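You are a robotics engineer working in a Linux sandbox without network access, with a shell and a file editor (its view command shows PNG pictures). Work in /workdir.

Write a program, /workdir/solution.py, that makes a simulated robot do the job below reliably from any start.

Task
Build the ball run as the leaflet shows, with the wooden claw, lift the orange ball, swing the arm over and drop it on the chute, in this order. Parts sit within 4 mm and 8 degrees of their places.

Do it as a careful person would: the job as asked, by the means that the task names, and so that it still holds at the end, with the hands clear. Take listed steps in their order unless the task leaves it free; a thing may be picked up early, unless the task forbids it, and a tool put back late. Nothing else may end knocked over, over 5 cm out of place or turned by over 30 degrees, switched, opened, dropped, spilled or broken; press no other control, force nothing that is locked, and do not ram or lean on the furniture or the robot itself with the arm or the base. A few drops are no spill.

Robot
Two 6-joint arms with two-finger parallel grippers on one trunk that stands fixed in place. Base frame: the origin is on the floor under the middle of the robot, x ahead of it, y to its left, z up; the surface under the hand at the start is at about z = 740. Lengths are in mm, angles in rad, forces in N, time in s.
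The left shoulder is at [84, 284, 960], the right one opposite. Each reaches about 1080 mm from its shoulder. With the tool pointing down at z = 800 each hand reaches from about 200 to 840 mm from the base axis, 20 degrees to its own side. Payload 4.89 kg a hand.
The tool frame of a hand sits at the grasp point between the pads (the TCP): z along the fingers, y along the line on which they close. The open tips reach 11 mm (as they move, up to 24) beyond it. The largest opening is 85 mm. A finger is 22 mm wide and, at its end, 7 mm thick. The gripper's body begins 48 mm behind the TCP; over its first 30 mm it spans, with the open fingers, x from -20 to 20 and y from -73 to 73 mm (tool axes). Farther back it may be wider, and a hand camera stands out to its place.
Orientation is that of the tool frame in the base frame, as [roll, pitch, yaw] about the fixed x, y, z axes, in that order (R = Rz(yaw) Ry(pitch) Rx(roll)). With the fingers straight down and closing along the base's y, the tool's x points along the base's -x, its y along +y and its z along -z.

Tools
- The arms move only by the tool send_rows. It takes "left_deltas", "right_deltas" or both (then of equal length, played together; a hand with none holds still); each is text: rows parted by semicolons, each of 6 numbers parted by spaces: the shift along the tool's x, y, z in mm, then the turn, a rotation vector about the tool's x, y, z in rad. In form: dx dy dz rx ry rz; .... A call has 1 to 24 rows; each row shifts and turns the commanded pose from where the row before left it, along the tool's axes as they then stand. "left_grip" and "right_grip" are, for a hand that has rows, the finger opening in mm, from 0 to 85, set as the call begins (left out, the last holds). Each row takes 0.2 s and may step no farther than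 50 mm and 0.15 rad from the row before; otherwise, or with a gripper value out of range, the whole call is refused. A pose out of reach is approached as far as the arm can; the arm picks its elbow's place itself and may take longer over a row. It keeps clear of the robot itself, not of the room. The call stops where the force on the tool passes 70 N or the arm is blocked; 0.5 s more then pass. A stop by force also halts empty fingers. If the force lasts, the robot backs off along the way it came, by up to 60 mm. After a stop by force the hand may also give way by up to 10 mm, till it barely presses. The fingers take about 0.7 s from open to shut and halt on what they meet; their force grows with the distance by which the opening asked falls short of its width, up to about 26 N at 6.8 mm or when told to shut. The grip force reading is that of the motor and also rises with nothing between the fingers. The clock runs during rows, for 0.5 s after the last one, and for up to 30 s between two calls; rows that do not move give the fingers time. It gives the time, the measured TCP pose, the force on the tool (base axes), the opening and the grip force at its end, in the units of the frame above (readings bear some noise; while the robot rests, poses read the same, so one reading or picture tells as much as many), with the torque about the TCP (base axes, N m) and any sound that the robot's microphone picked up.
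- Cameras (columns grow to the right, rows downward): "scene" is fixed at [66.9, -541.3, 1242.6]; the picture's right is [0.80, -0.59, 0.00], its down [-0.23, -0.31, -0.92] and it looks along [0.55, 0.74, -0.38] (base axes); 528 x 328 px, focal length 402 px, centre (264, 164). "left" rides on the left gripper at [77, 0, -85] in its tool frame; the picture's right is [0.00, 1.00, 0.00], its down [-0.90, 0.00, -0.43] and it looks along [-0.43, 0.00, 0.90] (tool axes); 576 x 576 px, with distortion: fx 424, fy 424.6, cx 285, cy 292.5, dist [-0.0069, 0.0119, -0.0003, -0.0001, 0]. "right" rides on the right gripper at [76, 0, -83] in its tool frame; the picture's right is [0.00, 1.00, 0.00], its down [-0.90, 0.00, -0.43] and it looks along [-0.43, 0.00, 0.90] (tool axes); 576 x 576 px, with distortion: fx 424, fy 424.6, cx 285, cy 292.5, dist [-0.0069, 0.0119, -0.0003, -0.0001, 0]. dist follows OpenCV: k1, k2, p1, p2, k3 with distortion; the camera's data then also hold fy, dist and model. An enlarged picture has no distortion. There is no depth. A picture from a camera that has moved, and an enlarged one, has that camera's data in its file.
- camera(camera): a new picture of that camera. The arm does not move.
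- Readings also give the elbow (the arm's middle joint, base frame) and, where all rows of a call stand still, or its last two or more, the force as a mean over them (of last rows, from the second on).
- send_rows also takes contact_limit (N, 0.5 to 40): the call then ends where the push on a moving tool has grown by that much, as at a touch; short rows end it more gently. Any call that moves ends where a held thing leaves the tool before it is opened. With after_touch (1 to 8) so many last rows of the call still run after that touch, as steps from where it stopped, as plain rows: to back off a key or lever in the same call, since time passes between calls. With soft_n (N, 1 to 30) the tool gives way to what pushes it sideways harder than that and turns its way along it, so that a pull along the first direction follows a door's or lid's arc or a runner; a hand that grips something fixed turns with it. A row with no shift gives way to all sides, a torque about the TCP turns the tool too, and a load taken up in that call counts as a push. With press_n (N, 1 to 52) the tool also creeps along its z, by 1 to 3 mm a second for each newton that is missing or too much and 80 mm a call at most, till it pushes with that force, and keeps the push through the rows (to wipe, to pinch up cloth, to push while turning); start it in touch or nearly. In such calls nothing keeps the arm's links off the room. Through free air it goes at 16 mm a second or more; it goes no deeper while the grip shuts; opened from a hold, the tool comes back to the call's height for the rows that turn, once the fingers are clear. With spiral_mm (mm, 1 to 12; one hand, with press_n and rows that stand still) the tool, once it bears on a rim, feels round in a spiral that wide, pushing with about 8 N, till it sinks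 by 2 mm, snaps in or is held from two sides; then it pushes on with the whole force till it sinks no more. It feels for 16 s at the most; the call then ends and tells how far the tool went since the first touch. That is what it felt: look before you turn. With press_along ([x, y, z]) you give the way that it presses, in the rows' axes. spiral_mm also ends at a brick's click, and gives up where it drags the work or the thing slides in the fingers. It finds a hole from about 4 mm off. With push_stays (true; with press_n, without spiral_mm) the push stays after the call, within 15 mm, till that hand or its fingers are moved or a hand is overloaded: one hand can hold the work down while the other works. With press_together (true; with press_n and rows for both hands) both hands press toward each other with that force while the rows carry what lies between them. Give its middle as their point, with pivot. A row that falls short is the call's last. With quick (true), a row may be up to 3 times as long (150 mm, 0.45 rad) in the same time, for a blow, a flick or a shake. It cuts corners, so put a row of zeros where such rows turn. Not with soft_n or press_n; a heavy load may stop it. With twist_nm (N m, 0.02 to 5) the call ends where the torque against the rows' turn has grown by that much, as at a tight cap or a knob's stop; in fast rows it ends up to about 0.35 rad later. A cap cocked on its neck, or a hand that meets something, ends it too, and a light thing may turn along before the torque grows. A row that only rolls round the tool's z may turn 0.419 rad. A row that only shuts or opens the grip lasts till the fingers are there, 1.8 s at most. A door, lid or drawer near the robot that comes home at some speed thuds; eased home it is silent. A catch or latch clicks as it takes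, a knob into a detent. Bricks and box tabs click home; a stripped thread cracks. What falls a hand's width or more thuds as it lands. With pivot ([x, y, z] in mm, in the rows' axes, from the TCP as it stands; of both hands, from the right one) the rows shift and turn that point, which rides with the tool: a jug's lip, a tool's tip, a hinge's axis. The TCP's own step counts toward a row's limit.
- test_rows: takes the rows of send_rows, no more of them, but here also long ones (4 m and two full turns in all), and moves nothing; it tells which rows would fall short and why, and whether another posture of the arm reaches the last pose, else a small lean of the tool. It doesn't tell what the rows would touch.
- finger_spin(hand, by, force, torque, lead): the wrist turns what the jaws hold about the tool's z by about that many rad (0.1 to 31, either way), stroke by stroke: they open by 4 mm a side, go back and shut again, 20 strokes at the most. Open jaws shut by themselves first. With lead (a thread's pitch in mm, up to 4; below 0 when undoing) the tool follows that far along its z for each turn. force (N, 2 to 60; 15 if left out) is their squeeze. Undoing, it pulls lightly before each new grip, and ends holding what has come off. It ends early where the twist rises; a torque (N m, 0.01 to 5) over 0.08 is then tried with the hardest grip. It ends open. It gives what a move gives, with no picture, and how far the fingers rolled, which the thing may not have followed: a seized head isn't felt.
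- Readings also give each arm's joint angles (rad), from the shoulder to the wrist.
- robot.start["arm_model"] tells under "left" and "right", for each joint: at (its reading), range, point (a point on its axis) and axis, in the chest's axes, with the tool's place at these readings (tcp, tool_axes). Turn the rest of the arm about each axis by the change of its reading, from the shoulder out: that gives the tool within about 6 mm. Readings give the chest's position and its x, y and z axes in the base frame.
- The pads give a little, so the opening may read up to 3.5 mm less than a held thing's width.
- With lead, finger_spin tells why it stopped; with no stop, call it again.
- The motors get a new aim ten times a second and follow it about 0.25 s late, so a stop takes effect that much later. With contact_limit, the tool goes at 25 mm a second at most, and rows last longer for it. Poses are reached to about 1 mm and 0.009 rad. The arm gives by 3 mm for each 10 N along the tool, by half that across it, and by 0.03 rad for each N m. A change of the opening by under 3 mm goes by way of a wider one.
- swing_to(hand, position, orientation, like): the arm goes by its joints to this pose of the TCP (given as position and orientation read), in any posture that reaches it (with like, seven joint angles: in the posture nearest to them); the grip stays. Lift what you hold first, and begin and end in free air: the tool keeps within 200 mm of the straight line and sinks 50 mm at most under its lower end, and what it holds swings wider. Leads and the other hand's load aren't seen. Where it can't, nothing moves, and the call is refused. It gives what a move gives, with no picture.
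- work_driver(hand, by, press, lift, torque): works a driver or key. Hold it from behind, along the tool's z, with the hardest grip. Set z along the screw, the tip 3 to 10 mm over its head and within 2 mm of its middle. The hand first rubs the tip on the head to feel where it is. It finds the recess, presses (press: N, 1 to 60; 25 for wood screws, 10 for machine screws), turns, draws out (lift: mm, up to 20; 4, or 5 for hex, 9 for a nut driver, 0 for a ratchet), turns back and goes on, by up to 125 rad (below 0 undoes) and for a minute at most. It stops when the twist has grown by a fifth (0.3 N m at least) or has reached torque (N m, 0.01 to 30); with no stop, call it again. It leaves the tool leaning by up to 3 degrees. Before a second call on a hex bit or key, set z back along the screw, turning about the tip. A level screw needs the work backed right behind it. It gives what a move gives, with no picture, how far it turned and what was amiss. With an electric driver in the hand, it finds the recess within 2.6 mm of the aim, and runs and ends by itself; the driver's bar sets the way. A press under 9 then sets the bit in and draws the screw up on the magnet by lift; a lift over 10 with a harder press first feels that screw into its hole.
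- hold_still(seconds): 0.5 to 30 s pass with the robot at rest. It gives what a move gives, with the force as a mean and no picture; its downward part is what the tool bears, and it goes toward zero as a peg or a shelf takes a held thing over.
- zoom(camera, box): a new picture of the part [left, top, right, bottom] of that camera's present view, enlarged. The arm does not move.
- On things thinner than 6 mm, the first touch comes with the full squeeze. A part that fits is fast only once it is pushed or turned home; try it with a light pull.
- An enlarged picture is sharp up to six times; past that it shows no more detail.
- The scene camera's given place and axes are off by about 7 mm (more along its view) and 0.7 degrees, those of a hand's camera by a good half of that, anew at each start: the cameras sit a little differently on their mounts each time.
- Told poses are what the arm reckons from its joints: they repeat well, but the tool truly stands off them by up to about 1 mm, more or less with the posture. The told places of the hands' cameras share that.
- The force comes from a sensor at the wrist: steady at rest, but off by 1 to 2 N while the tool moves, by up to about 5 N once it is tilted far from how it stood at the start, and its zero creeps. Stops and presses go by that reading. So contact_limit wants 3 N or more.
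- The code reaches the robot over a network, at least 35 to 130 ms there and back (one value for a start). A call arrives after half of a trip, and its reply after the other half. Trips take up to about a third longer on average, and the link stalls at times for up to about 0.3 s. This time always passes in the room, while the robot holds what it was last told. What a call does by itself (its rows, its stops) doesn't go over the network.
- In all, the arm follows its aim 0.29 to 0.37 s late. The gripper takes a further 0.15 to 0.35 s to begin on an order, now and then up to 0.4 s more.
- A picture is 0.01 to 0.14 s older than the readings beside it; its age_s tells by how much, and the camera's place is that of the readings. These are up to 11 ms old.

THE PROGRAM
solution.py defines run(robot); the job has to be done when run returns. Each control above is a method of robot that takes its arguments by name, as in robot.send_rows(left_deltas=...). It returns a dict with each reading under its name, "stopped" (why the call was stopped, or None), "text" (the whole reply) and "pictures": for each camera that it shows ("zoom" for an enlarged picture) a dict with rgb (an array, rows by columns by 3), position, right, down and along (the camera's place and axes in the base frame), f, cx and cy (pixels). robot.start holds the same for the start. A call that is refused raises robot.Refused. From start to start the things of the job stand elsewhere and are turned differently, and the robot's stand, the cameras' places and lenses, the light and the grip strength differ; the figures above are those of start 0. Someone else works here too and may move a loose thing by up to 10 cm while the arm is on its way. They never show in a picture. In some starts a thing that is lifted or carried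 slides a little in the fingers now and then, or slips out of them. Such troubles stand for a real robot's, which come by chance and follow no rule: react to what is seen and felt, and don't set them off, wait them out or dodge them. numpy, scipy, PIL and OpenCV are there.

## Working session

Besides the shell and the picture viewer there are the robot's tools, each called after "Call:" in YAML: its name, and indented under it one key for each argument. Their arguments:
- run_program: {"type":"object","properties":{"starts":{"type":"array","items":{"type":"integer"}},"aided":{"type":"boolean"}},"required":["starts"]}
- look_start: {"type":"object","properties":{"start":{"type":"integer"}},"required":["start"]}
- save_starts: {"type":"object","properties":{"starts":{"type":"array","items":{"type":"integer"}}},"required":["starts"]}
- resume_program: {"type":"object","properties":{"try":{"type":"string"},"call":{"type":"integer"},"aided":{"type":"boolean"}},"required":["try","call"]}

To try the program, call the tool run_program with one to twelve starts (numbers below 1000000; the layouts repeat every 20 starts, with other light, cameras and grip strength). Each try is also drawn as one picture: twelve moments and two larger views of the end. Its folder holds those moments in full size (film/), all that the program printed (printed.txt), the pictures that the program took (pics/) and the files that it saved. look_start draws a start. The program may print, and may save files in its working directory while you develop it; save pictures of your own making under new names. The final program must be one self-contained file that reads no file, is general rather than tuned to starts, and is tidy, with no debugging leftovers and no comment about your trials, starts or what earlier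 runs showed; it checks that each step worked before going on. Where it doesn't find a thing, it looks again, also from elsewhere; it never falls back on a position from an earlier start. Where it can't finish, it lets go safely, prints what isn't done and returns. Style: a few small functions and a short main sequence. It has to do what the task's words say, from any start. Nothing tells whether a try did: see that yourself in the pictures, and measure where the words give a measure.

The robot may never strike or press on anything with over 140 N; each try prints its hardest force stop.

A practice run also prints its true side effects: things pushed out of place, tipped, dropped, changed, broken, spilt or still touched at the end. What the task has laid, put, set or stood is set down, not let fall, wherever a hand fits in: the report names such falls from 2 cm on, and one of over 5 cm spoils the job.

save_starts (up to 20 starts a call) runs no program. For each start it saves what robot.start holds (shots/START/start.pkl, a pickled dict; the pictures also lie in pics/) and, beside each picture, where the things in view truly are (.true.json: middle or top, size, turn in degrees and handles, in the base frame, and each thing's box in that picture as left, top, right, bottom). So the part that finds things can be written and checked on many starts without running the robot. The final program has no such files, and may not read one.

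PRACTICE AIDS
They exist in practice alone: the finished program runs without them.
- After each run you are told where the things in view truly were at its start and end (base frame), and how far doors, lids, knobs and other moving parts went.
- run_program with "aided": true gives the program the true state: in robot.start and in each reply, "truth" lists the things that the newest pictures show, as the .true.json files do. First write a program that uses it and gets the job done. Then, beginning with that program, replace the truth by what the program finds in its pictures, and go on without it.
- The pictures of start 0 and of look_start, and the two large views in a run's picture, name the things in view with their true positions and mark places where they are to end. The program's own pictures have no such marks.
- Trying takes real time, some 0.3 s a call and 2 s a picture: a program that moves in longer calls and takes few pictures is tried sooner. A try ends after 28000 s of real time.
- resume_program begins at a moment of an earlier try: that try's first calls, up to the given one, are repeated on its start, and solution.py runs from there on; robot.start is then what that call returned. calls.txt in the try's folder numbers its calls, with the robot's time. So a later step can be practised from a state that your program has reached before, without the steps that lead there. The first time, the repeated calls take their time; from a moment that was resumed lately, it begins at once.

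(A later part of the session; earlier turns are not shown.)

```bash
cd /workdir; sed -n 1,420p work.py
```

```text
"""Builds the ball run of the leaflet, then drops the orange ball on its chute with the wooden claw.

Poses are 4x4 matrices, in mm and degrees. Once a hand has found the slots of the course plate, it works in
the deck's frame: the origin is on the deck under the crane's upright axis, x points away from the robot.
"""
from collections import defaultdict, namedtuple
from contextlib import suppress
from functools import cache, cached_property, partial
from itertools import islice, permutations, product

import cv2
import numpy as np
from numpy.linalg import inv, norm
from scipy.optimize import least_squares
from scipy.spatial.transform import Rotation

RANDOM = np.random.default_rng(0)


class Trouble(Exception):
    """A step did not work."""


# ---------------------------------------------------------------- poses

def matrices(sixes):
    """The poses for rows of x, y, z, yaw, pitch and roll."""
    rows = np.reshape(sixes, (-1, 6))
    poses = np.tile(np.eye(4), (len(rows), 1, 1))
    poses[:, :3, :3] = Rotation.from_euler("ZYX", rows[:, 3:], degrees=True).as_matrix()
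    poses[:, :3, 3] = rows[:, :3]
    return poses.reshape(*np.shape(sixes)[:-1], 4, 4)


def pose(at=(0, 0, 0), yaw=0.0, pitch=0.0, roll=0.0):
    return matrices([*at, yaw, pitch, roll])


def angles(matrix):
    return Rotation.from_matrix(matrix[:3, :3]).as_euler("ZYX", degrees=True)


def apply(matrix, points):
    return np.asarray(points, float) @ matrix[:3, :3].T + matrix[:3, 3]


def gap(a, b):
    """The distance and the angle between two poses."""
    return norm(a[:3, 3] - b[:3, 3]), np.degrees(Rotation.from_matrix(a[:3, :3].T @ b[:3, :3]).magnitude())


def within(a, b, distance, angle):
    return bool(np.all(np.less(gap(a, b), (distance, angle))))


DOWN = np.diag([-1.0, 1.0, -1.0, 1.0])


def pointing(at, yaw=0.0, lean=0.0):
    """A tool pose: the camera faces along yaw, and the fingers lean that way from straight down."""
    return pose(at, yaw, -lean) @ DOWN


def raised(matrix, by):
    return pose((0, 0, by)) @ matrix


def backed(tool, by):
    return tool @ pose((0, 0, -by))


def line(start, goal, step):
    """The tool poses of an eased straight way that never winds the wrist past half a turn."""
    first, last = (np.r_[tool[:3, 3], angles(tool @ DOWN)] for tool in (start, goal))
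    length = max(norm((last - first)[:3]) / step, np.abs(last - first)[3:].sum() / 7)
    shares = (1 - np.cos(np.linspace(0, np.pi, int(length * np.pi / 2) + 2)[1:, None])) / 2
    return matrices(first + (last - first) * shares) @ DOWN


# ---------------------------------------------------------------- the kit

TABLE_IN_BASE = 740.0
TABLE, PLATE = -14.0, 9.0
SLOTS = np.array([(0, y, PLATE) for y in (-165, -235, -305, -436)])
RACK = np.array([(-155, y, 0) for y in (-435, -490, -380, -545)])
FIXTURES = [  # ranges in x, y and z
    ((-900, 900), (-1500, 900), (-200, TABLE)), ((-235, 85), (-600, 200), (-200, 0)),  # table, deck
    ((-55, 55), (-450, -130), (-20, PLATE)), ((-33, 33), (-408, -342), (-20, 14)),  # plate, disc
    ((-62, 62), (-457, -410), (-20, 6)), ((-62, 62), (-170, -123), (-20, 6)),  # the plate's fence
    *(((-180, -130), (y - 11, y + 11), (-20, 18)) for y in RACK[:, 1]),
    *(((-210, -140), (y - 3, y + 3), (-20, 10)) for y in (-195, -265)),  # rests for the chute
    ((-55, 55), (-55, 55), (-20, 12)), ((-33, 33), (-33, 33), (0, 22)), ((-30, 30), (-25, 25), (0, 125)),  # crane
    ((-190, -150), (-20, 20), (0, 70)),  # the ball on its tee
    *(((x, 330), (-425, 25), (-20, z)) for x, z in ((103, 65), (143, 145), (188, 270))),  # leaflet
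    ((55, 330), (-675, -385), (276, 296)), ((85, 330), (-650, -420), (296, 420)),  # shelves and what is on them
    ((55, 330), (70, 360), (276, 296)), ((85, 330), (100, 340), (296, 420))]
TEE = np.array([-170, 0, 50])
RIDGE, GROOVE, CURVE = (1, 2, 0), (2, 2, 0), (1, 1, 0)

# The tool's pose on the part, the width held, the opening to come with, and how much farther to feel for the ground.
Grasp = namedtuple("Grasp", "tool width opening feel cost")


def tip_length(opening):
    """How far the fingertips reach beyond the tool's point."""
    return np.sqrt(57 ** 2 - (opening / 2 - 5.5) ** 2) - 32.5


def prism(outline, length, place, smooth=False):
    """Samples of the edges of an outline, given anticlockwise, drawn out along z.

    Each holds its point, its direction, its two faces' normals, and how many of these face a camera that sees it.
    """
    up = np.array([0, 0, length / 2])
    corners = np.insert(np.array(outline, float), 2, 0, axis=1)
    normals = np.cross(np.roll(corners, -1, axis=0) - corners, up)
    samples = []
    for a, b, before, side in zip(corners, np.roll(corners, -1, axis=0), np.roll(normals, 1, axis=0), normals):
        kind = CURVE if smooth else RIDGE if np.cross(before, side)[2] > 0 else GROOVE
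        for start, end, *faces in [(a + up, b + up, side, up, RIDGE), (a - up, b - up, side, -up, RIDGE),
                                   (a - up, a + up, side, before, kind)]:
            count = int(norm(end - start) / 3 + 0.7)
            samples += [(start + (end - start) * (k + 0.5) / count, (end - start) / norm(end - start), *faces)
                        for k in range(count)]
    return placed(place, np.array(samples))


def placed(at, edges):
    return np.concatenate([apply(at, edges[:, :1]), edges[:, 1:4] @ at[:3, :3].T, edges[:, 4:]], axis=1)


def circle(radius, corners=32):
    turns = (np.arange(corners) + 0.5) * 2 * np.pi / corners
    return radius * np.c_[np.cos(turns), np.sin(turns)]


def block(x, y, z):
    """The edges of a box, given by its ranges."""
    return prism([(x[0], y[0]), (x[1], y[0]), (x[1], y[1]), (x[0], y[1])], np.ptp(z), pose((0, 0, np.mean(z))))


def mirrored(half):
    return [*half, *((-x, y) for x, y in half[::-1])]


class Part:
    """A thing with its frame in its middle, and the place where it belongs."""

    symmetries = [pose()]  # the turns that leave it the same
    lookalikes = []  # the turns that a rough match confuses
    stances = [pose()]  # how it may be set down for a new grasp
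    rounding = 0

    def __init__(self, name, place, edges):
        self.name, self.place, self.edges = name, place, RANDOM.permutation(np.concatenate(edges))
        self.points = self.edges[:, 0]
        self.half = np.abs(self.points).max(axis=0)
        self.span = 2 * norm(self.half) + 50
        spread = (self.points ** 2).mean(axis=0)
        self.play = np.r_[1, 1, 1, np.degrees((spread.sum() - spread[::-1]) ** -0.5)]  # what moves its edges by 1 mm

    def grounded(self, turn):
        """The pose in which, so turned, it stands on the level zero."""
        return raised(turn, -(self.points @ turn[2, :3]).min())

    def plain(self, at):
        return at

    def seated(self, at):
        return any(within(at, place, 3.3, 6) for place in self.place @ self.symmetries)


class Board(Part):
    """A trestle or the backstop: a 6 mm board with a tab at its foot."""

    symmetries = [pose(), pose(yaw=180)]
    lookalikes = [pose(pitch=spin) for spin in (90, 180, 270)]
    stances = [pose(), pose(roll=90), pose(pitch=90)]
    rests = [*(pose((0, 0, z), roll=90) for z in (0, 12, -14)),
             *(pose(roll=tilt) @ pose(pitch=spin) for spin, tilt in product((0, 90, 180, 270), (0, 30, 52, 72)))]
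    depth = 8.5

    def __init__(self, name, slot, height, notch):
        self.top = height / 2 - notch
        self.width = 64 if notch else 56
        side = [(30, 8.5), (33.8, height), (28.8, height), (25.8, height - 3), (25.8, height - notch)] if notch else \
            [(26, 8.5), (28, 10.5), (28, height - 2), (26, height)]
        edges = [prism(mirrored([(13, 0), (15, 2), (15, 8.5), *side]), 6, pose((0, 0, -height / 2), roll=90))]
        if notch:
            edges.append(prism(circle(13, 8)[::-1], 6, pose((0, 0, -1.8), roll=90)))
        super().__init__(name, pose(slot + (0, 0, height / 2 - self.depth)), edges)

    def grasps(self):
        """By its faces, from any of its four sides; or by its edges, at the body or at the tab."""
        end = self.half[2]
        sides = {0: self.top, 90: self.width / 2, 180: end, 270: self.width / 2}
        for spin, lean in product(sides, (22, 8, 36, 50, 62, -10, -30, -50)):
            tool = pose(pitch=spin) @ pointing((-3, 0, sides[spin] - 3), 0, lean)
            yield Grasp(tool, 6, 20, 0, abs(lean - 22) / 20 + bool(spin))
        body = product([self.width], (end - 14, 8, -8, 22 - end), (-40, -20, 0, 20, 32, 45), (0, -15, 15))
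        for (width, z, tilt, skew), side, spare in product([*body, (30, -end - 5, 0, 0)], (-1, 1), (14, 8)):
            reach = np.dot((tip_length(width), 11, -width / 2), np.sin(np.radians((90 - tilt, abs(tilt), abs(skew)))))
            tool = pose((0, 2.3, z), skew) @ pointing((0, -reach, 0), 90 * side, (90 - tilt) * side)
            yield Grasp(tool, width, width + spare, 8, 5 + abs(tilt) / 12 + abs(z) / 15 + abs(skew) / 3 - spare / 6)


class Roll(Part):
    symmetries = [pose(yaw=yaw) for yaw in range(0, 360, 20)]
    rests = [pose(), pose((0, 0, -14)), pose(roll=25), pose(roll=90), pose(roll=55), pose((0, 0, -14), roll=90)]
    rounding = 48
    depth = 5

    def __init__(self):
        tape, core = (prism(outline, 48, pose(), smooth=True) for outline in (circle(48.1), circle(39.6)[::-1]))
        super().__init__("tape roll", pose((0, -375, PLATE + 24)), [tape, core[core[:, 0, 2] == 24]])
        self.play[3] = 0

    def plain(self, at):
        """The same pose, told without a turn about its axis and with that axis pointing up."""
        x, y, z = at[:3, 2] * np.copysign(1, at[2, 2])
        return pose(at[:3, 3], 0, *np.degrees([np.arctan2(x, z), -np.arctan2(y, np.hypot(x, z))]))

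    def grasps(self):
        """By its wall."""
        for side, lean in product((-1, 1), (0, 15, 40, -40)):
            tool = pointing((-lean / 6, side * (43 - abs(lean) / 30), 18), 0, lean)
            yield Grasp(tool, 11 + abs(lean) / 20, 32, 0, abs(lean) / 5)


class Chute(Part):
    """Its x points to the open end."""

    lookalikes = [pose(yaw=180)]
    stances = [pose(), pose(pitch=-90)]
    rests = [pose(), pose((0, 0, -12), pitch=14), pose((0, 0, -12), pitch=-14), pose((0, 0, -14)),
             *(pose(pitch=pitch, roll=roll) for pitch, roll in product((0, 14, -14, 28, -28), (0, 90, 180, 270)))]
    depth = 12

    def __init__(self):
        channel = prism(mirrored([(25, -25), (25, 0), (22, 0), (22, -22)]), 200, pose((0, 0, 16.5), 90, 0, 90))
        end_wall = prism(mirrored([(25, -25), (25, 0)]), 3, pose((-98.5, 0, 16.5), 90, 0, 90))
        place = pose((0, -245, 99.8), -90, 8.13) @ pose((0, 0, -16.5))
        sides, open_end = channel[np.abs(channel[:, 0, 0]) < 97], channel[channel[:, 0, 0] > 99]
        closed_end, end_rim = end_wall[end_wall[:, 0, 0] < -99], end_wall[end_wall[:, 0, 2] > 16]
        super().__init__("chute", place, [sides[::2], open_end, closed_end, end_rim, end_rim])

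    def grasps(self):
        """By a wall; on its side, across that wall; upside down, across both walls."""
        for x, yaw, lean in product((22, 32, -45, 84), (0, 180), (0, -12, 12, -25, 25, 42)):
            cost = abs(x - 22) / 25 + (lean / 22) ** 2
            for side in (-1, 1):
                yield Grasp(pointing((x, 23.5 * side, 22.5), yaw, lean), 3, 20, 0, cost)
                yield Grasp(pose(roll=90 * side) @ pointing((x, -4 * side, 34), yaw, lean), 25, 42, 0, cost + 2)
            yield Grasp(pose(roll=180) @ pointing((x, 0, 11), yaw, lean), 50, 66, 0, cost + 4)


ROLL = Roll()
PARTS = [Board("tall trestle", SLOTS[0], 97.5, 12), Board("middle trestle", SLOTS[1], 87.5, 12),
         Board("short trestle", SLOTS[2], 77.5, 12), ROLL, Board("backstop", SLOTS[3], 98.5, 0), Chute()]

DECK = Part("deck", None, [
    block((-235, 85), (-600, 200), (TABLE, 0)), block((-55, 55), (-450, -130), (0, PLATE)), block((-55, 55), (-55, 55), (0, 12)),
    *(block((-210, -140), (y - 3, y + 3), (0, 10)) for y in (-195, -265)),
    *(block((-180, -130), (y - 3.5, y + 3.5), (0, 18)) for y in np.r_[RACK[:, 1] - 7, RACK[:, 1] + 7])])
DECK.play *= (1, 1, 0, 1, 0, 0)
BOOM_OUTLINE = [(-7.5, -7.4), (7, 7.9), (-44.5, 64.7), (-55.5, 64.7), (-117.5, -5), (-118.5, -14), (-103, -20), (-50, 38.6)]
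BOOM = Part("boom", None, [prism(BOOM_OUTLINE, 18, pose(roll=90)), prism(circle(8, 16), 25, pose((-50, 0, 77)), True),
                           block((-141.5, -100.5), (-21, 21), (-28, -22))])
LEVER = Part("jaw with the red handle", None, [prism(circle(6.5, 16), 33, pose((0, -39, -11.5)), True),
                                               block((-7, 7), (-39, -9), (-35, -29)),
                                               block((-56.5, -28.5), (-4, -0.5), (-61, -29))])
BOOM_BOXES = [((-120, 10), (-9, 9), (-20, 40)), ((-80, -20), (-9, 9), (40, 92)),
              ((-186, -100), (-45, 45), (-62, -26)), ((-135, -107), (-59, -42), (-35, 5))]


class Crane(namedtuple("Crane", "swing lift claw")):
    """The angles of the wooden arm, and how its two handles are held."""

    def boom(self):
        return pose((0, 0, 100), self.swing, self.lift)

    def ball(self):
        return apply(self.boom(), (-170, 0, -50))

    def lever(self):
        return self.boom() @ pose((-128, -13, 0), self.claw)

    def blue(self):
        return backed(self.boom() @ pointing((-50, 0, 81), -20, 45), 17)

    def red(self):
        return backed(self.lever() @ pointing((0, -39, -8), -56, 40), 14)


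# ---------------------------------------------------------------- pictures

CAMERA = np.array([[0, -0.9026, -0.4305, 77], [1, 0, 0, 0], [0, -0.4305, 0.9026, -84], [0, 0, 0, 1]])
DIRECTIONS = 12


class View:
    """A picture without distortion, with the pose of its camera and the edges in it that are accounted for."""

    def __init__(self, picture, hand, known=None):
        self.known = known
        self.rgb = np.asarray(picture["rgb"], np.uint8)
        self.focal, self.centre = picture["f"], np.array([picture["cx"], picture["cy"]])
        self.told = pose(picture["position"])
        self.told[:3, :3] = np.column_stack([picture[axis] for axis in ("right", "down", "along")])
        self.camera = inv(hand.frame) @ self.told @ hand.mount

    def project(self, points):
        local = apply(inv(self.camera), points)
        return local[..., :2] / np.maximum(local[..., 2:], 1) * self.focal + self.centre

    def on_level(self, pixels, z):
        """Where the pixels' rays meet the level z."""
        rays = np.insert((pixels - self.centre) / self.focal, 2, 1, axis=-1) @ self.camera[:3, :3].T
        return self.camera[:3, 3] + rays * (z - self.camera[2, 3]) / np.minimum(rays[..., 2:], -0.01)

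    def accounted_for(self):
        """For each of the DIRECTIONS, the pixels that lie along known edges."""
        masks = np.zeros((DIRECTIONS, *self.rgb.shape[:2]), np.uint8)
        if self.known is not None:
            point, direction, *faces, kind = self.known.swapaxes(0, 1)
            facing = sum(((self.camera[:3, 3] - point) * normal).sum(axis=1) > 0 for normal in faces)
            depth = apply(inv(self.camera), point)[:, 2]
            ends = self.project(point[:, None] + direction[:, None] * [[-1.5], [1.5]])
            shown = (facing >= kind[:, 0]) & (facing <= kind[:, 1]) & (depth > 60)
            du, dv = (ends[:, 1] - ends[:, 0]).T
            widths = np.int32(3.2 * self.focal / depth.clip(60) + 1)
            for layer, width in product(range(DIRECTIONS), np.unique(widths[shown])):
                along = np.abs(np.sin(np.arctan2(dv, du) - layer * np.pi / DIRECTIONS)) < 0.25
                cv2.polylines(masks[layer], np.int32(ends[shown & along & (widths == width)] + 0.5), False, 1, int(width))
        return masks

    @cached_property
    def edges(self):
        """Thin edges that are not accounted for, from 0 to 1 by their contrast, in a layer for each direction."""
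        image = cv2.GaussianBlur(np.sqrt(self.rgb + np.float32(8)), (0, 0), 1.0) @ np.float32([0.4, 0.4, 0.2])
        du, dv = (cv2.Sobel(image, -1, *order) for order in ((1, 0), (0, 1)))
        rows, columns = np.nonzero(cv2.Canny(np.int16(du * 100), np.int16(dv * 100), 30, 52, L2gradient=True))
        du, dv = du[rows, columns], dv[rows, columns]
        fits = np.cos(np.arctan2(du, -dv) - np.arange(DIRECTIONS)[:, None] * np.pi / DIRECTIONS) ** 20
        weights = 1 - 0.8 * self.accounted_for()[fits.argmax(axis=0), rows, columns]
        layers = np.zeros((DIRECTIONS, *image.shape), np.float32)
        layers[:, rows, columns] = fits * weights * np.tanh(np.hypot(du, dv) / 0.7)
        return layers

    def nearness(self, blur):
        """For each direction, how much nearer each pixel is to such an edge than its surroundings are."""
        near = [np.minimum(cv2.GaussianBlur(layer, (0, 0), blur) * blur * 2.5, 1.1) for layer in self.edges]
        return np.array([layer - cv2.blur(layer, (int(blur * 6) * 2 + 1,) * 2) for layer in near])


def dark_slots(view):
    """The middles of all dark marks that have a slot's size at the plate's level."""
    grey = cv2.GaussianBlur(view.rgb.mean(axis=2).astype(np.float32), (0, 0), 0.6) + 1
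    shade = grey / cv2.morphologyEx(grey, cv2.MORPH_CLOSE, np.ones((25, 25)))
    mask = cv2.resize(shade, None, fx=4, fy=4, interpolation=cv2.INTER_CUBIC) < 0.6
    middles = []
    for contour in cv2.findContours(mask.astype(np.uint8), cv2.RETR_LIST, cv2.CHAIN_APPROX_SIMPLE)[0]:
        outline = view.on_level((contour[:, 0] - 1.5) / 4, PLATE)[:, :2].astype(np.float32)
        width, length = sorted(cv2.minAreaRect(outline)[1])
        moments = cv2.moments(cv2.convexHull(outline))
        if 4.5 < width < 10 and 26 < length < 37 and cv2.contourArea(outline) > 0.6 * width * length:
            middles.append((moments["m10"] / moments["m00"], moments["m01"] / moments["m00"], PLATE))
    return np.reshape(middles, (-1, 3))


def deck_in(view):
    """The deck's pose in the view's frame, or None unless all four slots show."""
    marks = dark_slots(view)
    for first, last in permutations(marks, 2):
        along = first - last
        deck = pose(first, np.degrees(np.arctan2(-along[0], along[1]))) @ pose(-SLOTS[0])
        misses = norm(apply(deck, SLOTS)[:, None] - marks, axis=2).min(axis=1)
        if abs(norm(along) - norm(SLOTS[0] - SLOTS[3])) < 14 and misses[:3].max() < 8:
            return deck
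    return None


# ---------------------------------------------------------------- matching parts to pictures

Match = namedtuple("Match", "support pose")


def support(part, edges, poses, view, nearness):
    """For each pose, the share of the edges that the view bears out. A part seen edge-on counts for less."""
    local = np.float32(inv(view.camera) @ poses)
    turn, shift = local[:, :3, :3], local[:, :3, 3:]
    point, direction, *faces, kind = np.float32(edges).transpose(1, 2, 0)
    (x, y, z), (dx, dy, dz) = (turn @ point + shift).swapaxes(0, 1), (turn @ direction).swapaxes(0, 1)
    eye = -(turn * shift).sum(axis=1)
    facing = sum(eye @ normal > (point * normal).sum(axis=0) for normal in faces)
    u, v = x / np.maximum(z, 1), y / np.maximum(z, 1)
    du, dv = dx - u * dz, dy - v * dz
    layer = np.int32(np.arctan2(dv, du) * (DIRECTIONS / np.pi) + DIRECTIONS + 0.5) % DIRECTIONS
    column, row = (np.int32(w * view.focal + float(centre + 0.5)) for w, centre in zip((u, v), view.centre))
    inside = (np.minimum(column, row) >= 0) & (np.maximum(column, row) < len(view.rgb))
    weight = np.sqrt(du * du + dv * dv) * ((facing >= kind[0]) & (facing <= kind[1]))
    borne = nearness[layer, row * inside, column * inside] * inside
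    exposure = np.abs(eye) @ (part.half.min() / part.half) ** 2.5 / norm(eye, axis=1)
    return (borne * weight).sum(axis=1) / (weight.sum(axis=1) + 1) * np.clip(exposure / 0.4, 0.6, 1)


def no_doubt(spots):
    return 0


def scorer(part, views, near, blur, doubt=no_doubt):
    """A function that rates poses of the part, forgiving misses of about blur. Two views have to agree."""
    edges = part.edges[:int(100 + 250 / blur)]
    fields = [view.nearness(max(blur * view.focal / norm(view.camera[:3, 3] - near), 1.0)) for view in views]

    def score(poses):
        chunks = np.array_split(poses.reshape(-1, 4, 4), poses.size // 16000 + 1)
        shares = [np.concatenate([support(part, edges, chunk, *pair) for chunk in chunks]) for pair in zip(views, fields)]
        second, best = np.sort(shares, axis=0)[-2:][[0, -1]]
        return ((5 * second + best) / 6).reshape(poses.shape[:-2]) - doubt(poses[..., :3, 3])
```

```bash
cd /workdir; sed -n 420,800p work.py
```

```text
        return ((5 * second + best) / 6).reshape(poses.shape[:-2]) - doubt(poses[..., :3, 3])
    return score


def climb(part, views, poses, doubt=no_doubt):
    """Lets each pose climb to where the views bear it out, ever more sharply, and gives the best."""
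    for blur in (4, 2.5, 1.5, 0.9, 0.5):
        score = scorer(part, views, poses[0, :3, 3], blur, doubt)
        for spread in (1.5, 1.2, 1, 0.8, 0.6, 0.5):
            steps = RANDOM.normal(0, blur * spread, (len(poses), 48, 6)) * part.play
            best = np.argsort(-score(poses[:, None] @ matrices(steps)))[:, :5, None]
            poses = poses @ matrices(np.take_along_axis(steps, best, axis=1).mean(axis=1))
        poses = poses[np.argsort(-score(poses))[:len(poses) // 2 + 6]]
    return Match(float(score(poses[0])), poses[0])


def refine(part, views, guess, doubt=no_doubt):
    scatter = matrices(RANDOM.normal(0, 1, (20, 6)) * np.r_[part.half / 8, 4, 4, 4] * np.minimum(part.play, 1))
    return climb(part, views, np.array([guess, *guess @ scatter]), doubt)


def search(part, views, near, reach, rests):
    """Tries the part all round a point, in each of the ways that it may rest."""
    steps = np.arange(-reach, reach + 1, 9)
    spots = matrices([(near[0] + x, near[1] + y, 3, 0, 0, 0) for x, y in product(steps, steps) if near[0] + x < 120])
    score, found = scorer(part, views, near, 5), []
    for rest, yaw in product(rests, range(0, 360, 12)):
        poses = spots @ pose(yaw=yaw) @ part.grounded(rest)
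        shares = score(poses).reshape(-1, len(steps))
        peaks = np.ravel(shares == cv2.dilate(shares, np.ones((3, 3))))
        found += zip(shares.ravel()[peaks], poses[peaks])
    return climb(part, views, np.array([at for _, at in sorted(found, key=lambda pair: -pair[0])[:240]]))


# ---------------------------------------------------------------- hands

WRIST_RADII = (62, 72, 82)


@cache
def gripper_balls(opening):
    """Balls (x, y, z, radius) that stand for the gripper and its camera."""
    pad, tip = opening / 2, tip_length(opening)
    finger = [(x, pad + 3.5, tip - z, 4) for x, z in product((-7.5, 0, 7.5), (4, 11, 19, 27))]
    finger += [(0, pad + 6, tip - 36, 11), (0, pad + 17, tip - 52, 16), (0, pad / 2 + 34, -52, 19),
               (0, 50, -76, 22), (0, 18, -68, 20)]
    body = [(0, 0, -112, 42), (77, 0, -95, 27), (45, 0, -115, 25), (-50, 0, -115, 27), (0, 0, -175, 48)]
    return np.array([*finger, *(np.multiply(finger, (1, -1, 1, 1))), *body])


class Hand:
    """One arm with its camera. Both hands share the dict that holds the robot's newest reply."""

    def __init__(self, robot, name, reply):
        self.robot, self.name, self.reply = robot, name, reply
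        self.side = 1 if name == "left" else -1
        self.lens = robot.start["pictures"][name]
        self.shoulder = np.add(robot.start["chest position"], robot.start["arm_model"][name]["point"][0])
        self.frame = pose((0, 0, TABLE_IN_BASE - TABLE))
        self.mount = np.eye(4)

    def call(self, control, **arguments):
        try:
            return getattr(self.robot, control)(**arguments)
        except self.robot.Refused as refusal:
            raise Trouble(f"the robot refused a call ({refusal})") from refusal

    def rest(self):
        self.reply.update(self.call("hold_still", seconds=0.5))

    def read(self, what):
        return self.reply[f"{self.name}_{what}"]

    @property
    def tool(self):
        return inv(self.frame) @ pose(self.read("position"), *np.degrees(self.read("orientation"))[::-1])

    def force(self):
        self.rest()
        return self.read("contact_force") @ self.frame[:3, :3]

    def wrist(self, tools):
        """For each tool pose, the places of the wrist's three joints, from the hand to the forearm."""
        last = tools[..., :3, 3] - 242 * tools[..., :3, 2]
        x, y, _ = np.moveaxis(last - apply(inv(self.frame), self.shoulder), -1, 0)
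        heading = np.arctan2(y, x) + self.side * np.arcsin(133 / np.maximum(np.hypot(x, y), 133))
        across = np.stack([-np.sin(heading), np.cos(heading), 0 * heading], axis=-1)
        link = np.cross(tools[..., :3, 2], across)
        middle = last - 100 * link / norm(link, axis=-1, keepdims=True)
        return last, middle, middle + self.side * 133 * across

    def extent(self, tools):
        """The values of y that the hand and its wrist reach in these poses."""
        return np.ravel([tools[..., 1, 3], *(joint[..., 1] for joint in self.wrist(tools))])

    def strain(self, tools):
        """How awkward each tool pose is for this arm; infinite where it is out of reach."""
        last, middle, first = self.wrist(tools)
        reach = norm(first - apply(inv(self.frame), self.shoulder), axis=-1)
        straight = np.abs(((first - middle) / 133 * tools[..., :3, 2]).sum(axis=-1))
        twist = np.maximum(((last - middle) / 100 * tools[..., :3, 0]).sum(axis=-1), tools[..., 0, 0])
        possible = (reach > 200) & (reach < 805) & (straight < 0.88) & (twist < 0.9) & (tools[..., 2, 2] < -0.25)
        x, y, _ = np.moveaxis(apply(self.frame, last), -1, 0)
        possible &= np.hypot(x - self.shoulder[0], y + self.shoulder[1]) > 290
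        cramped = (250 - x).clip(0) / 25
        return np.where(possible, 3 * (1 + tools[..., 2, 2]) + (1 + twist) ** 2 / 2 + 20 * straight ** 4 + cramped, np.inf)

    def rows(self, poses):
        steps = [inv(a) @ b for a, b in zip([self.tool, *poses], poses)]
        rows = [np.r_[step[:3, 3], Rotation.from_matrix(step[:3, :3]).as_rotvec()] for step in steps]
        return {f"{self.name}_deltas": "; ".join(" ".join(f"{value:.5f}" for value in row) for row in rows)}

    def follow(self, poses, grip=None, **options):
        """Moves through the poses. Tells whether a touch that was asked for ended the move."""
        fingers = {} if grip is None else {f"{self.name}_grip": grip}
        for batch in (poses[first:first + 24] for first in range(0, len(poses), 24)):
            self.reply.update(self.call("send_rows", **self.rows(batch), **fingers, **options))
            if self.reply["stopped"] and options:
                return True
            if self.reply["stopped"] or not (options or within(self.tool, batch[-1], 10, 3)):
                note("SHORT", gap(self.tool, batch[-1]), six(batch[-1] @ DOWN), self.read("joint angles"), self.reply["text"].split("\n")[:2])
                raise Trouble(f"the {self.name} hand {self.reply['stopped'] or 'fell short'}")
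        return False

    def go(self, goal, grip=None, step=45):
        self.follow(line(self.tool, goal, step), grip)

    def settle(self, goal):
        """Goes to the goal and takes out what the joints' friction leaves over."""
        self.go(goal, step=20)
        for _ in range(3):
            if not within(self.tool, goal, 0.6, 0.4):
                self.follow([goal] * 2)

    def touch(self, goal, force=5.0, step=5):
        """Goes slowly toward the goal. Tells whether it met something on the way."""
        return self.follow(line(self.tool, goal, step), contact_limit=force)

    def grip(self, opening):
        self.follow([self.tool] * 3, opening)

    def squeeze(self, width):
        self.grip(max(width - 14, 0))

    def release(self, opening):
        self.grip(opening)
        self.go(backed(self.tool, 80), step=25)

    def holds(self, width):
        return self.read("opening") > 1 and abs(self.read("opening") - width) < 4.5

    def look(self, at=None, size=None, known=None):
        """The hand camera's whole view, or the enlarged part that spans size round a point."""
        self.rest()
        side = len(self.lens["rgb"])
        middle, half = np.full(2, side / 2), side / 2
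        if size is not None:
            local = apply(inv(self.tool @ CAMERA @ self.mount), at)
            scale = self.lens["f"] / max(local[2], 1)
            half = np.clip(size / 2 * scale, side / 12, half)
            middle = np.clip(local[:2] * scale + (self.lens["cx"], self.lens["cy"]), half, side - half)
        box = [int(edge) for edge in (*middle - half, *middle + half)]
        return View(self.call("zoom", camera=self.name, box=box)["pictures"]["zoom"], self, known)

    def vantage(self, at, swing=0, beyond=()):
        """The tool pose from which it watches a point: high up, on its own side, and beyond the given values of y."""
        offset, y_range = ((-170, 294, 0), (-200, 330)) if self.side > 0 else ((-260, -218, 0), (-680, -120))
        x, y, _ = at + apply(pose(yaw=swing), offset)
        y = max(np.r_[np.clip(y, *y_range), np.add(beyond, self.side * 250)], key=lambda y: self.side * y)
        eye = np.array([np.clip(x, -360, -170), y, 390])
        x, y, z = at - eye
        lean = np.degrees(np.arctan2(np.hypot(x, y), -z)) - 21
        return pointing(eye, np.degrees(np.arctan2(y, x)), lean) @ pose(-CAMERA[:3, 3])


# ---------------------------------------------------------------- finding the deck

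REST = {"left": pointing((-230, 190, 330), -20, 10), "right": pointing((-280, -560, 300), 20, 15)}
PLATE_VIEWS = {
    "right": [pointing((-120, -290, 260)), pointing((-90, -240, 250), -45, 8),
              pointing((-190, -290, 180), 0, 32), pointing((-90, -380, 240), 70, 12)],
    "left": [pointing((-190, -150, 260), -30), pointing((-70, -130, 280), -85, 15),
             pointing((-190, -200, 210), -35, 35), pointing((-220, -330, 220), 25, 25)]}


def find_deck(left, right):
    """Sweeps the table with the right camera until the plate's slots show, and takes the deck's frame."""
    left.go(pointing((450, 430, 360)))
    for x, y in product((480, 360, 580), (-130, -330, 60)):
        right.go(pointing((x, y, 380), 0, 22))
        deck = deck_in(right.look())
        if deck is not None:
            left.frame = right.frame = right.frame @ deck
            return
    raise Trouble("the course plate is not to be seen")


def calibrate(hand):
    """Fits the deck's frame, and how the camera sits on the hand, to the slots as seen from several sides."""
    sightings = []
    for tool in PLATE_VIEWS[hand.name]:
        hand.go(tool)
        view = hand.look(SLOTS.mean(axis=0), 380)
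        sightings += [(view, slot, view.project(mark)) for slot, mark in product(SLOTS, dark_slots(view))
                      if norm(slot - mark) < 30]

    def misses(fit):
        for view, _, _ in sightings:
            view.camera = inv(hand.frame @ pose(fit[6:9], fit[9])) @ view.told @ matrices(fit[:6])
        pixels = [view.project(slot) - pixel for view, slot, pixel in sightings]
        return np.r_[np.ravel(pixels), fit[:3] / 15, fit[3:6] / 1.5, fit[8] / 6]

    rough = least_squares(misses, np.zeros(10), loss="soft_l1")
    fit = least_squares(misses, rough.x, loss="cauchy", f_scale=0.6)
    if len(sightings) < 10 or np.median(np.abs(fit.fun)) > 1:
        raise Trouble(f"the {hand.name} camera does not see the slots clearly")
    hand.frame, hand.mount = hand.frame @ pose(fit.x[6:9], fit.x[9]), matrices(fit.x[:6])
    note("calib", hand.name, len(sightings), np.median(np.abs(fit.fun)), fit.x[:6], six(hand.frame)[:4])


# ---------------------------------------------------------------- the bench

class Bench:
    """The two hands, and how the parts and the crane were last seen."""

    def __init__(self, robot):
        reply = dict(robot.start)
        self.hands = self.left, self.right = Hand(robot, "left", reply), Hand(robot, "right", reply)
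        self.seen = {}
        self.crane = Crane(0, 34, 0)

    def distance(self, points, without=None):
        """How far each point is from the nearest fixture or part."""
        ranges = [(np.eye(4), box) for box in FIXTURES] + [(self.crane.boom(), box) for box in BOOM_BOXES]
        boxes = [(frame, np.mean(box, axis=1), np.ptp(box, axis=1) / 2, 0) for frame, box in ranges]
        boxes += [(at, 0, part.half, part.rounding) for part, at in self.seen.items() if part is not without]
        least = np.inf
        for frame, middle, half, rounding in boxes:
            x, y, z = (np.abs(apply(inv(frame), points.reshape(-1, 3)) - middle) - half + (rounding, rounding, 0)).T
            flat = np.hypot(x.clip(0), y.clip(0)) + np.maximum(x, y).clip(None, 0) - rounding
            least = np.minimum(least, np.hypot(flat.clip(0), z.clip(0)) + np.maximum(flat, z).clip(None, 0))
        return least.reshape(points.shape[:-1])

    def clearance(self, hand, tools, balls, without=None):
        """For each tool pose, how much room the wrist and the balls that ride with the tool have."""
        riders = balls[..., :3] @ tools[..., :3, :3].swapaxes(-1, -2) + tools[..., None, :3, 3]
        wrist = np.stack(hand.wrist(tools), axis=-2)
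        return np.minimum((self.distance(riders, without) - balls[..., 3]).min(axis=-1),
                          (self.distance(wrist, without) - WRIST_RADII).min(axis=-1))

    def route(self, hand, start, goal, opening, load=None, hold=None):
        """The stops of the easiest clear way, for the hand and the load that it holds in the given pose."""
        balls = gripper_balls(opening)
        if load:
            balls = np.r_[balls, np.insert(apply(hold, load.points[:150]), 3, 5, axis=1)]
        ends = np.array([start, goal])
        tight = self.clearance(hand, ends, balls, load) - 3
        for margin, way in product((8,) if load else (25, 6), sorted(ways(start, goal), key=partial(effort, load))):
            poses = trace(way)
            if np.isfinite(hand.strain(poses[1:])).all():
                from_ends = norm(poses[:, None, :3, 3] - ends[:, :3, 3], axis=-1)
                needed = (tight + 0.15 * (from_ends - 25).clip(0)).min(axis=1)
                if (self.clearance(hand, poses, balls, load) > np.minimum(needed, margin)).all():
                    return way
        raise Trouble(f"the {hand.name} hand has no clear way")

    def travel(self, hand, goal, grip=None, load=None, watched=None):
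        """Takes a clear way to the goal. The other hand may keep out of it and watch a point."""
        hold = inv(hand.tool) @ self.seen[load] if load else None
        way = self.route(hand, hand.tool, goal, grip or hand.read("opening"), load, hold)
        try:
            if watched is not None:
                self.face(self.other(hand), watched, beyond=hand.extent(trace(way)))
            for stop in way[1:]:
                if within(hand.tool, stop, 3, 1):
                    continue
                if not load:
                    hand.go(stop, grip)
                elif hand.touch(stop, 9, 20):
                    raise Trouble(f"the {load.name} slipped or met something on its way")
            if watched is not None:
                self.face(self.other(hand), watched, beyond=hand.extent(goal))
        finally:
            if load:
                self.seen[load] = hand.tool @ hold

    def face(self, hand, at, swing=0, beyond=()):
        vantage = hand.vantage(at, swing, beyond)
        if not within(hand.tool, vantage, 40, 8):
            self.travel(hand, vantage, 85)

    def face_both(self, at, swing=0):
        """Both hands turn to a point. The one that moves outward goes first."""
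        for hand in sorted(self.hands, key=lambda hand: hand.side * (hand.tool - hand.vantage(at, swing))[1, 3]):
            with suppress(Trouble):
                self.face(hand, at, swing)

    def watch(self, at, size, swing=0, without=None):
        self.face_both(at, swing)
        return [hand.look(at, size, self.edges(without)) for hand in self.hands]

    def glance(self, part):
        """Both hands look at the part from where they are."""
        return [hand.look(self.seen[part][:3, 3], part.span, self.edges(part)) for hand in self.hands]

    def other(self, hand):
        return self.right if hand is self.left else self.left

    def edges(self, without=None):
        """The edges of the deck and of the parts that have been seen."""
        return np.concatenate([DECK.edges, *(placed(at, part.edges) for part, at in self.seen.items() if part is not without)])


def ways(start, goal):
    """The straight way, and ways that may step aside, then go up, across or along a lane, and down."""
    yield [start, goal]
    steps = ((0, 0), (0, -90), (0, 90), (-90, 0), (90, 0))
    for step, rise, lane in product(steps, (0, 20, 40, 60, 90, 130, 180), (None, -75, -330)):
        first = pose((*step, 0)) @ start
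        over = [raised(tool, max(start[2, 3], goal[2, 3]) + rise - tool[2, 3]) for tool in (first, goal)]
        ends = over if lane is None else [pose((lane - tool[0, 3], 0, 0)) @ tool for tool in over]
        upright = [pointing(tool[:3, 3], angles(tool @ DOWN)[0]) for tool in ends]
        for middle in ([], upright):
            yield [start, first, over[0], ends[0], *middle, ends[1], over[1], goal]


def trace(way):
    return np.concatenate([line(*leg, 18) for leg in zip(way, way[1:])])


def effort(load, way):
    """The length of a way. Height counts threefold, and so does the stretch on which a load passes the ball."""
    stops = np.array(way)[:, :3, 3]
    from_ball = norm((np.linspace(stops[:-1], stops[1:], 12) - TEE)[..., :2], axis=-1)
    wary = np.clip(4 - from_ball / 50, 1, 3).mean(axis=0) if load else 1
    return (norm(np.diff(stops, axis=0) * (1, 1, 3), axis=1) * wary).sum() + len(way)


# ---------------------------------------------------------------- finding the parts

CLEARLY_SEEN, PARTLY_SEEN, FAINTLY_SEEN = 0.25, 0.15, 0.11
SEARCH_SPOTS = np.array([(-170, -220, 20), (-170, 110, 20), (-130, -470, 20)])
SWINGS = (0, 30, -30)


def inspect(bench, part, guess, expected=False):
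    """Looks closely at where the part may be, from more sides if in doubt. Notes where it is, and tells if so."""
    views = []
    for swing in SWINGS:
        views += bench.watch(guess[:3, 3], part.span, swing)
        match = refine(part, views, part.plain(guess))
        rivals = [refine(part, views, match.pose @ turn) for turn in [pose(), *part.lookalikes]]
        match = max([match, *rivals], key=lambda rival: rival.support)
        note("inspect", part.name, views[-2].index, match.support, six(match.pose), true(part.name), [round(r.support, 2) for r in rivals])
        if match.support > CLEARLY_SEEN or not (shows(part, views, guess, PARTLY_SEEN) or match.support > PARTLY_SEEN):
            break
    as_expected = expected and within(part.plain(match.pose), part.plain(guess), 5, 8)
    if match.support > (PARTLY_SEEN if as_expected else CLEARLY_SEEN):
        bench.seen[part] = part.plain(match.pose)
    return part in bench.seen


def shows(part, views, at, share):
    """Tells whether any of the views shows that share of the part, just there."""
    return any(scorer(part, [view], at[:3, 3], 1.5)(at) > share for view in views)


def locate(bench, part):
    """Finds the part: where it was last seen, else round there, else anywhere, looking from several sides."""
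    last = bench.seen.pop(part, None)
    if last is not None and inspect(bench, part, last, expected=True):
        return
    tries = [(swing, tuple(spot), 220) for swing, spot in product(SWINGS, SEARCH_SPOTS)]
    if last is not None:
        tries = [(swing, (*last[:2, 3], 20), 126) for swing in SWINGS] + tries
    views = defaultdict(list)
    for swing, spot, reach in tries:
        views[spot] += bench.watch(np.array(spot), 3 * reach, swing)
        rests = part.rests[:4] if last is None and not swing else part.rests
        odd_rests = matrices(RANDOM.uniform(-180, 180, (1 + abs(swing) // 3, 6)) * (0, 0, 0, 0, 0.5, 1))
        match = search(part, views[spot], spot, reach, [*rests, *odd_rests])
```

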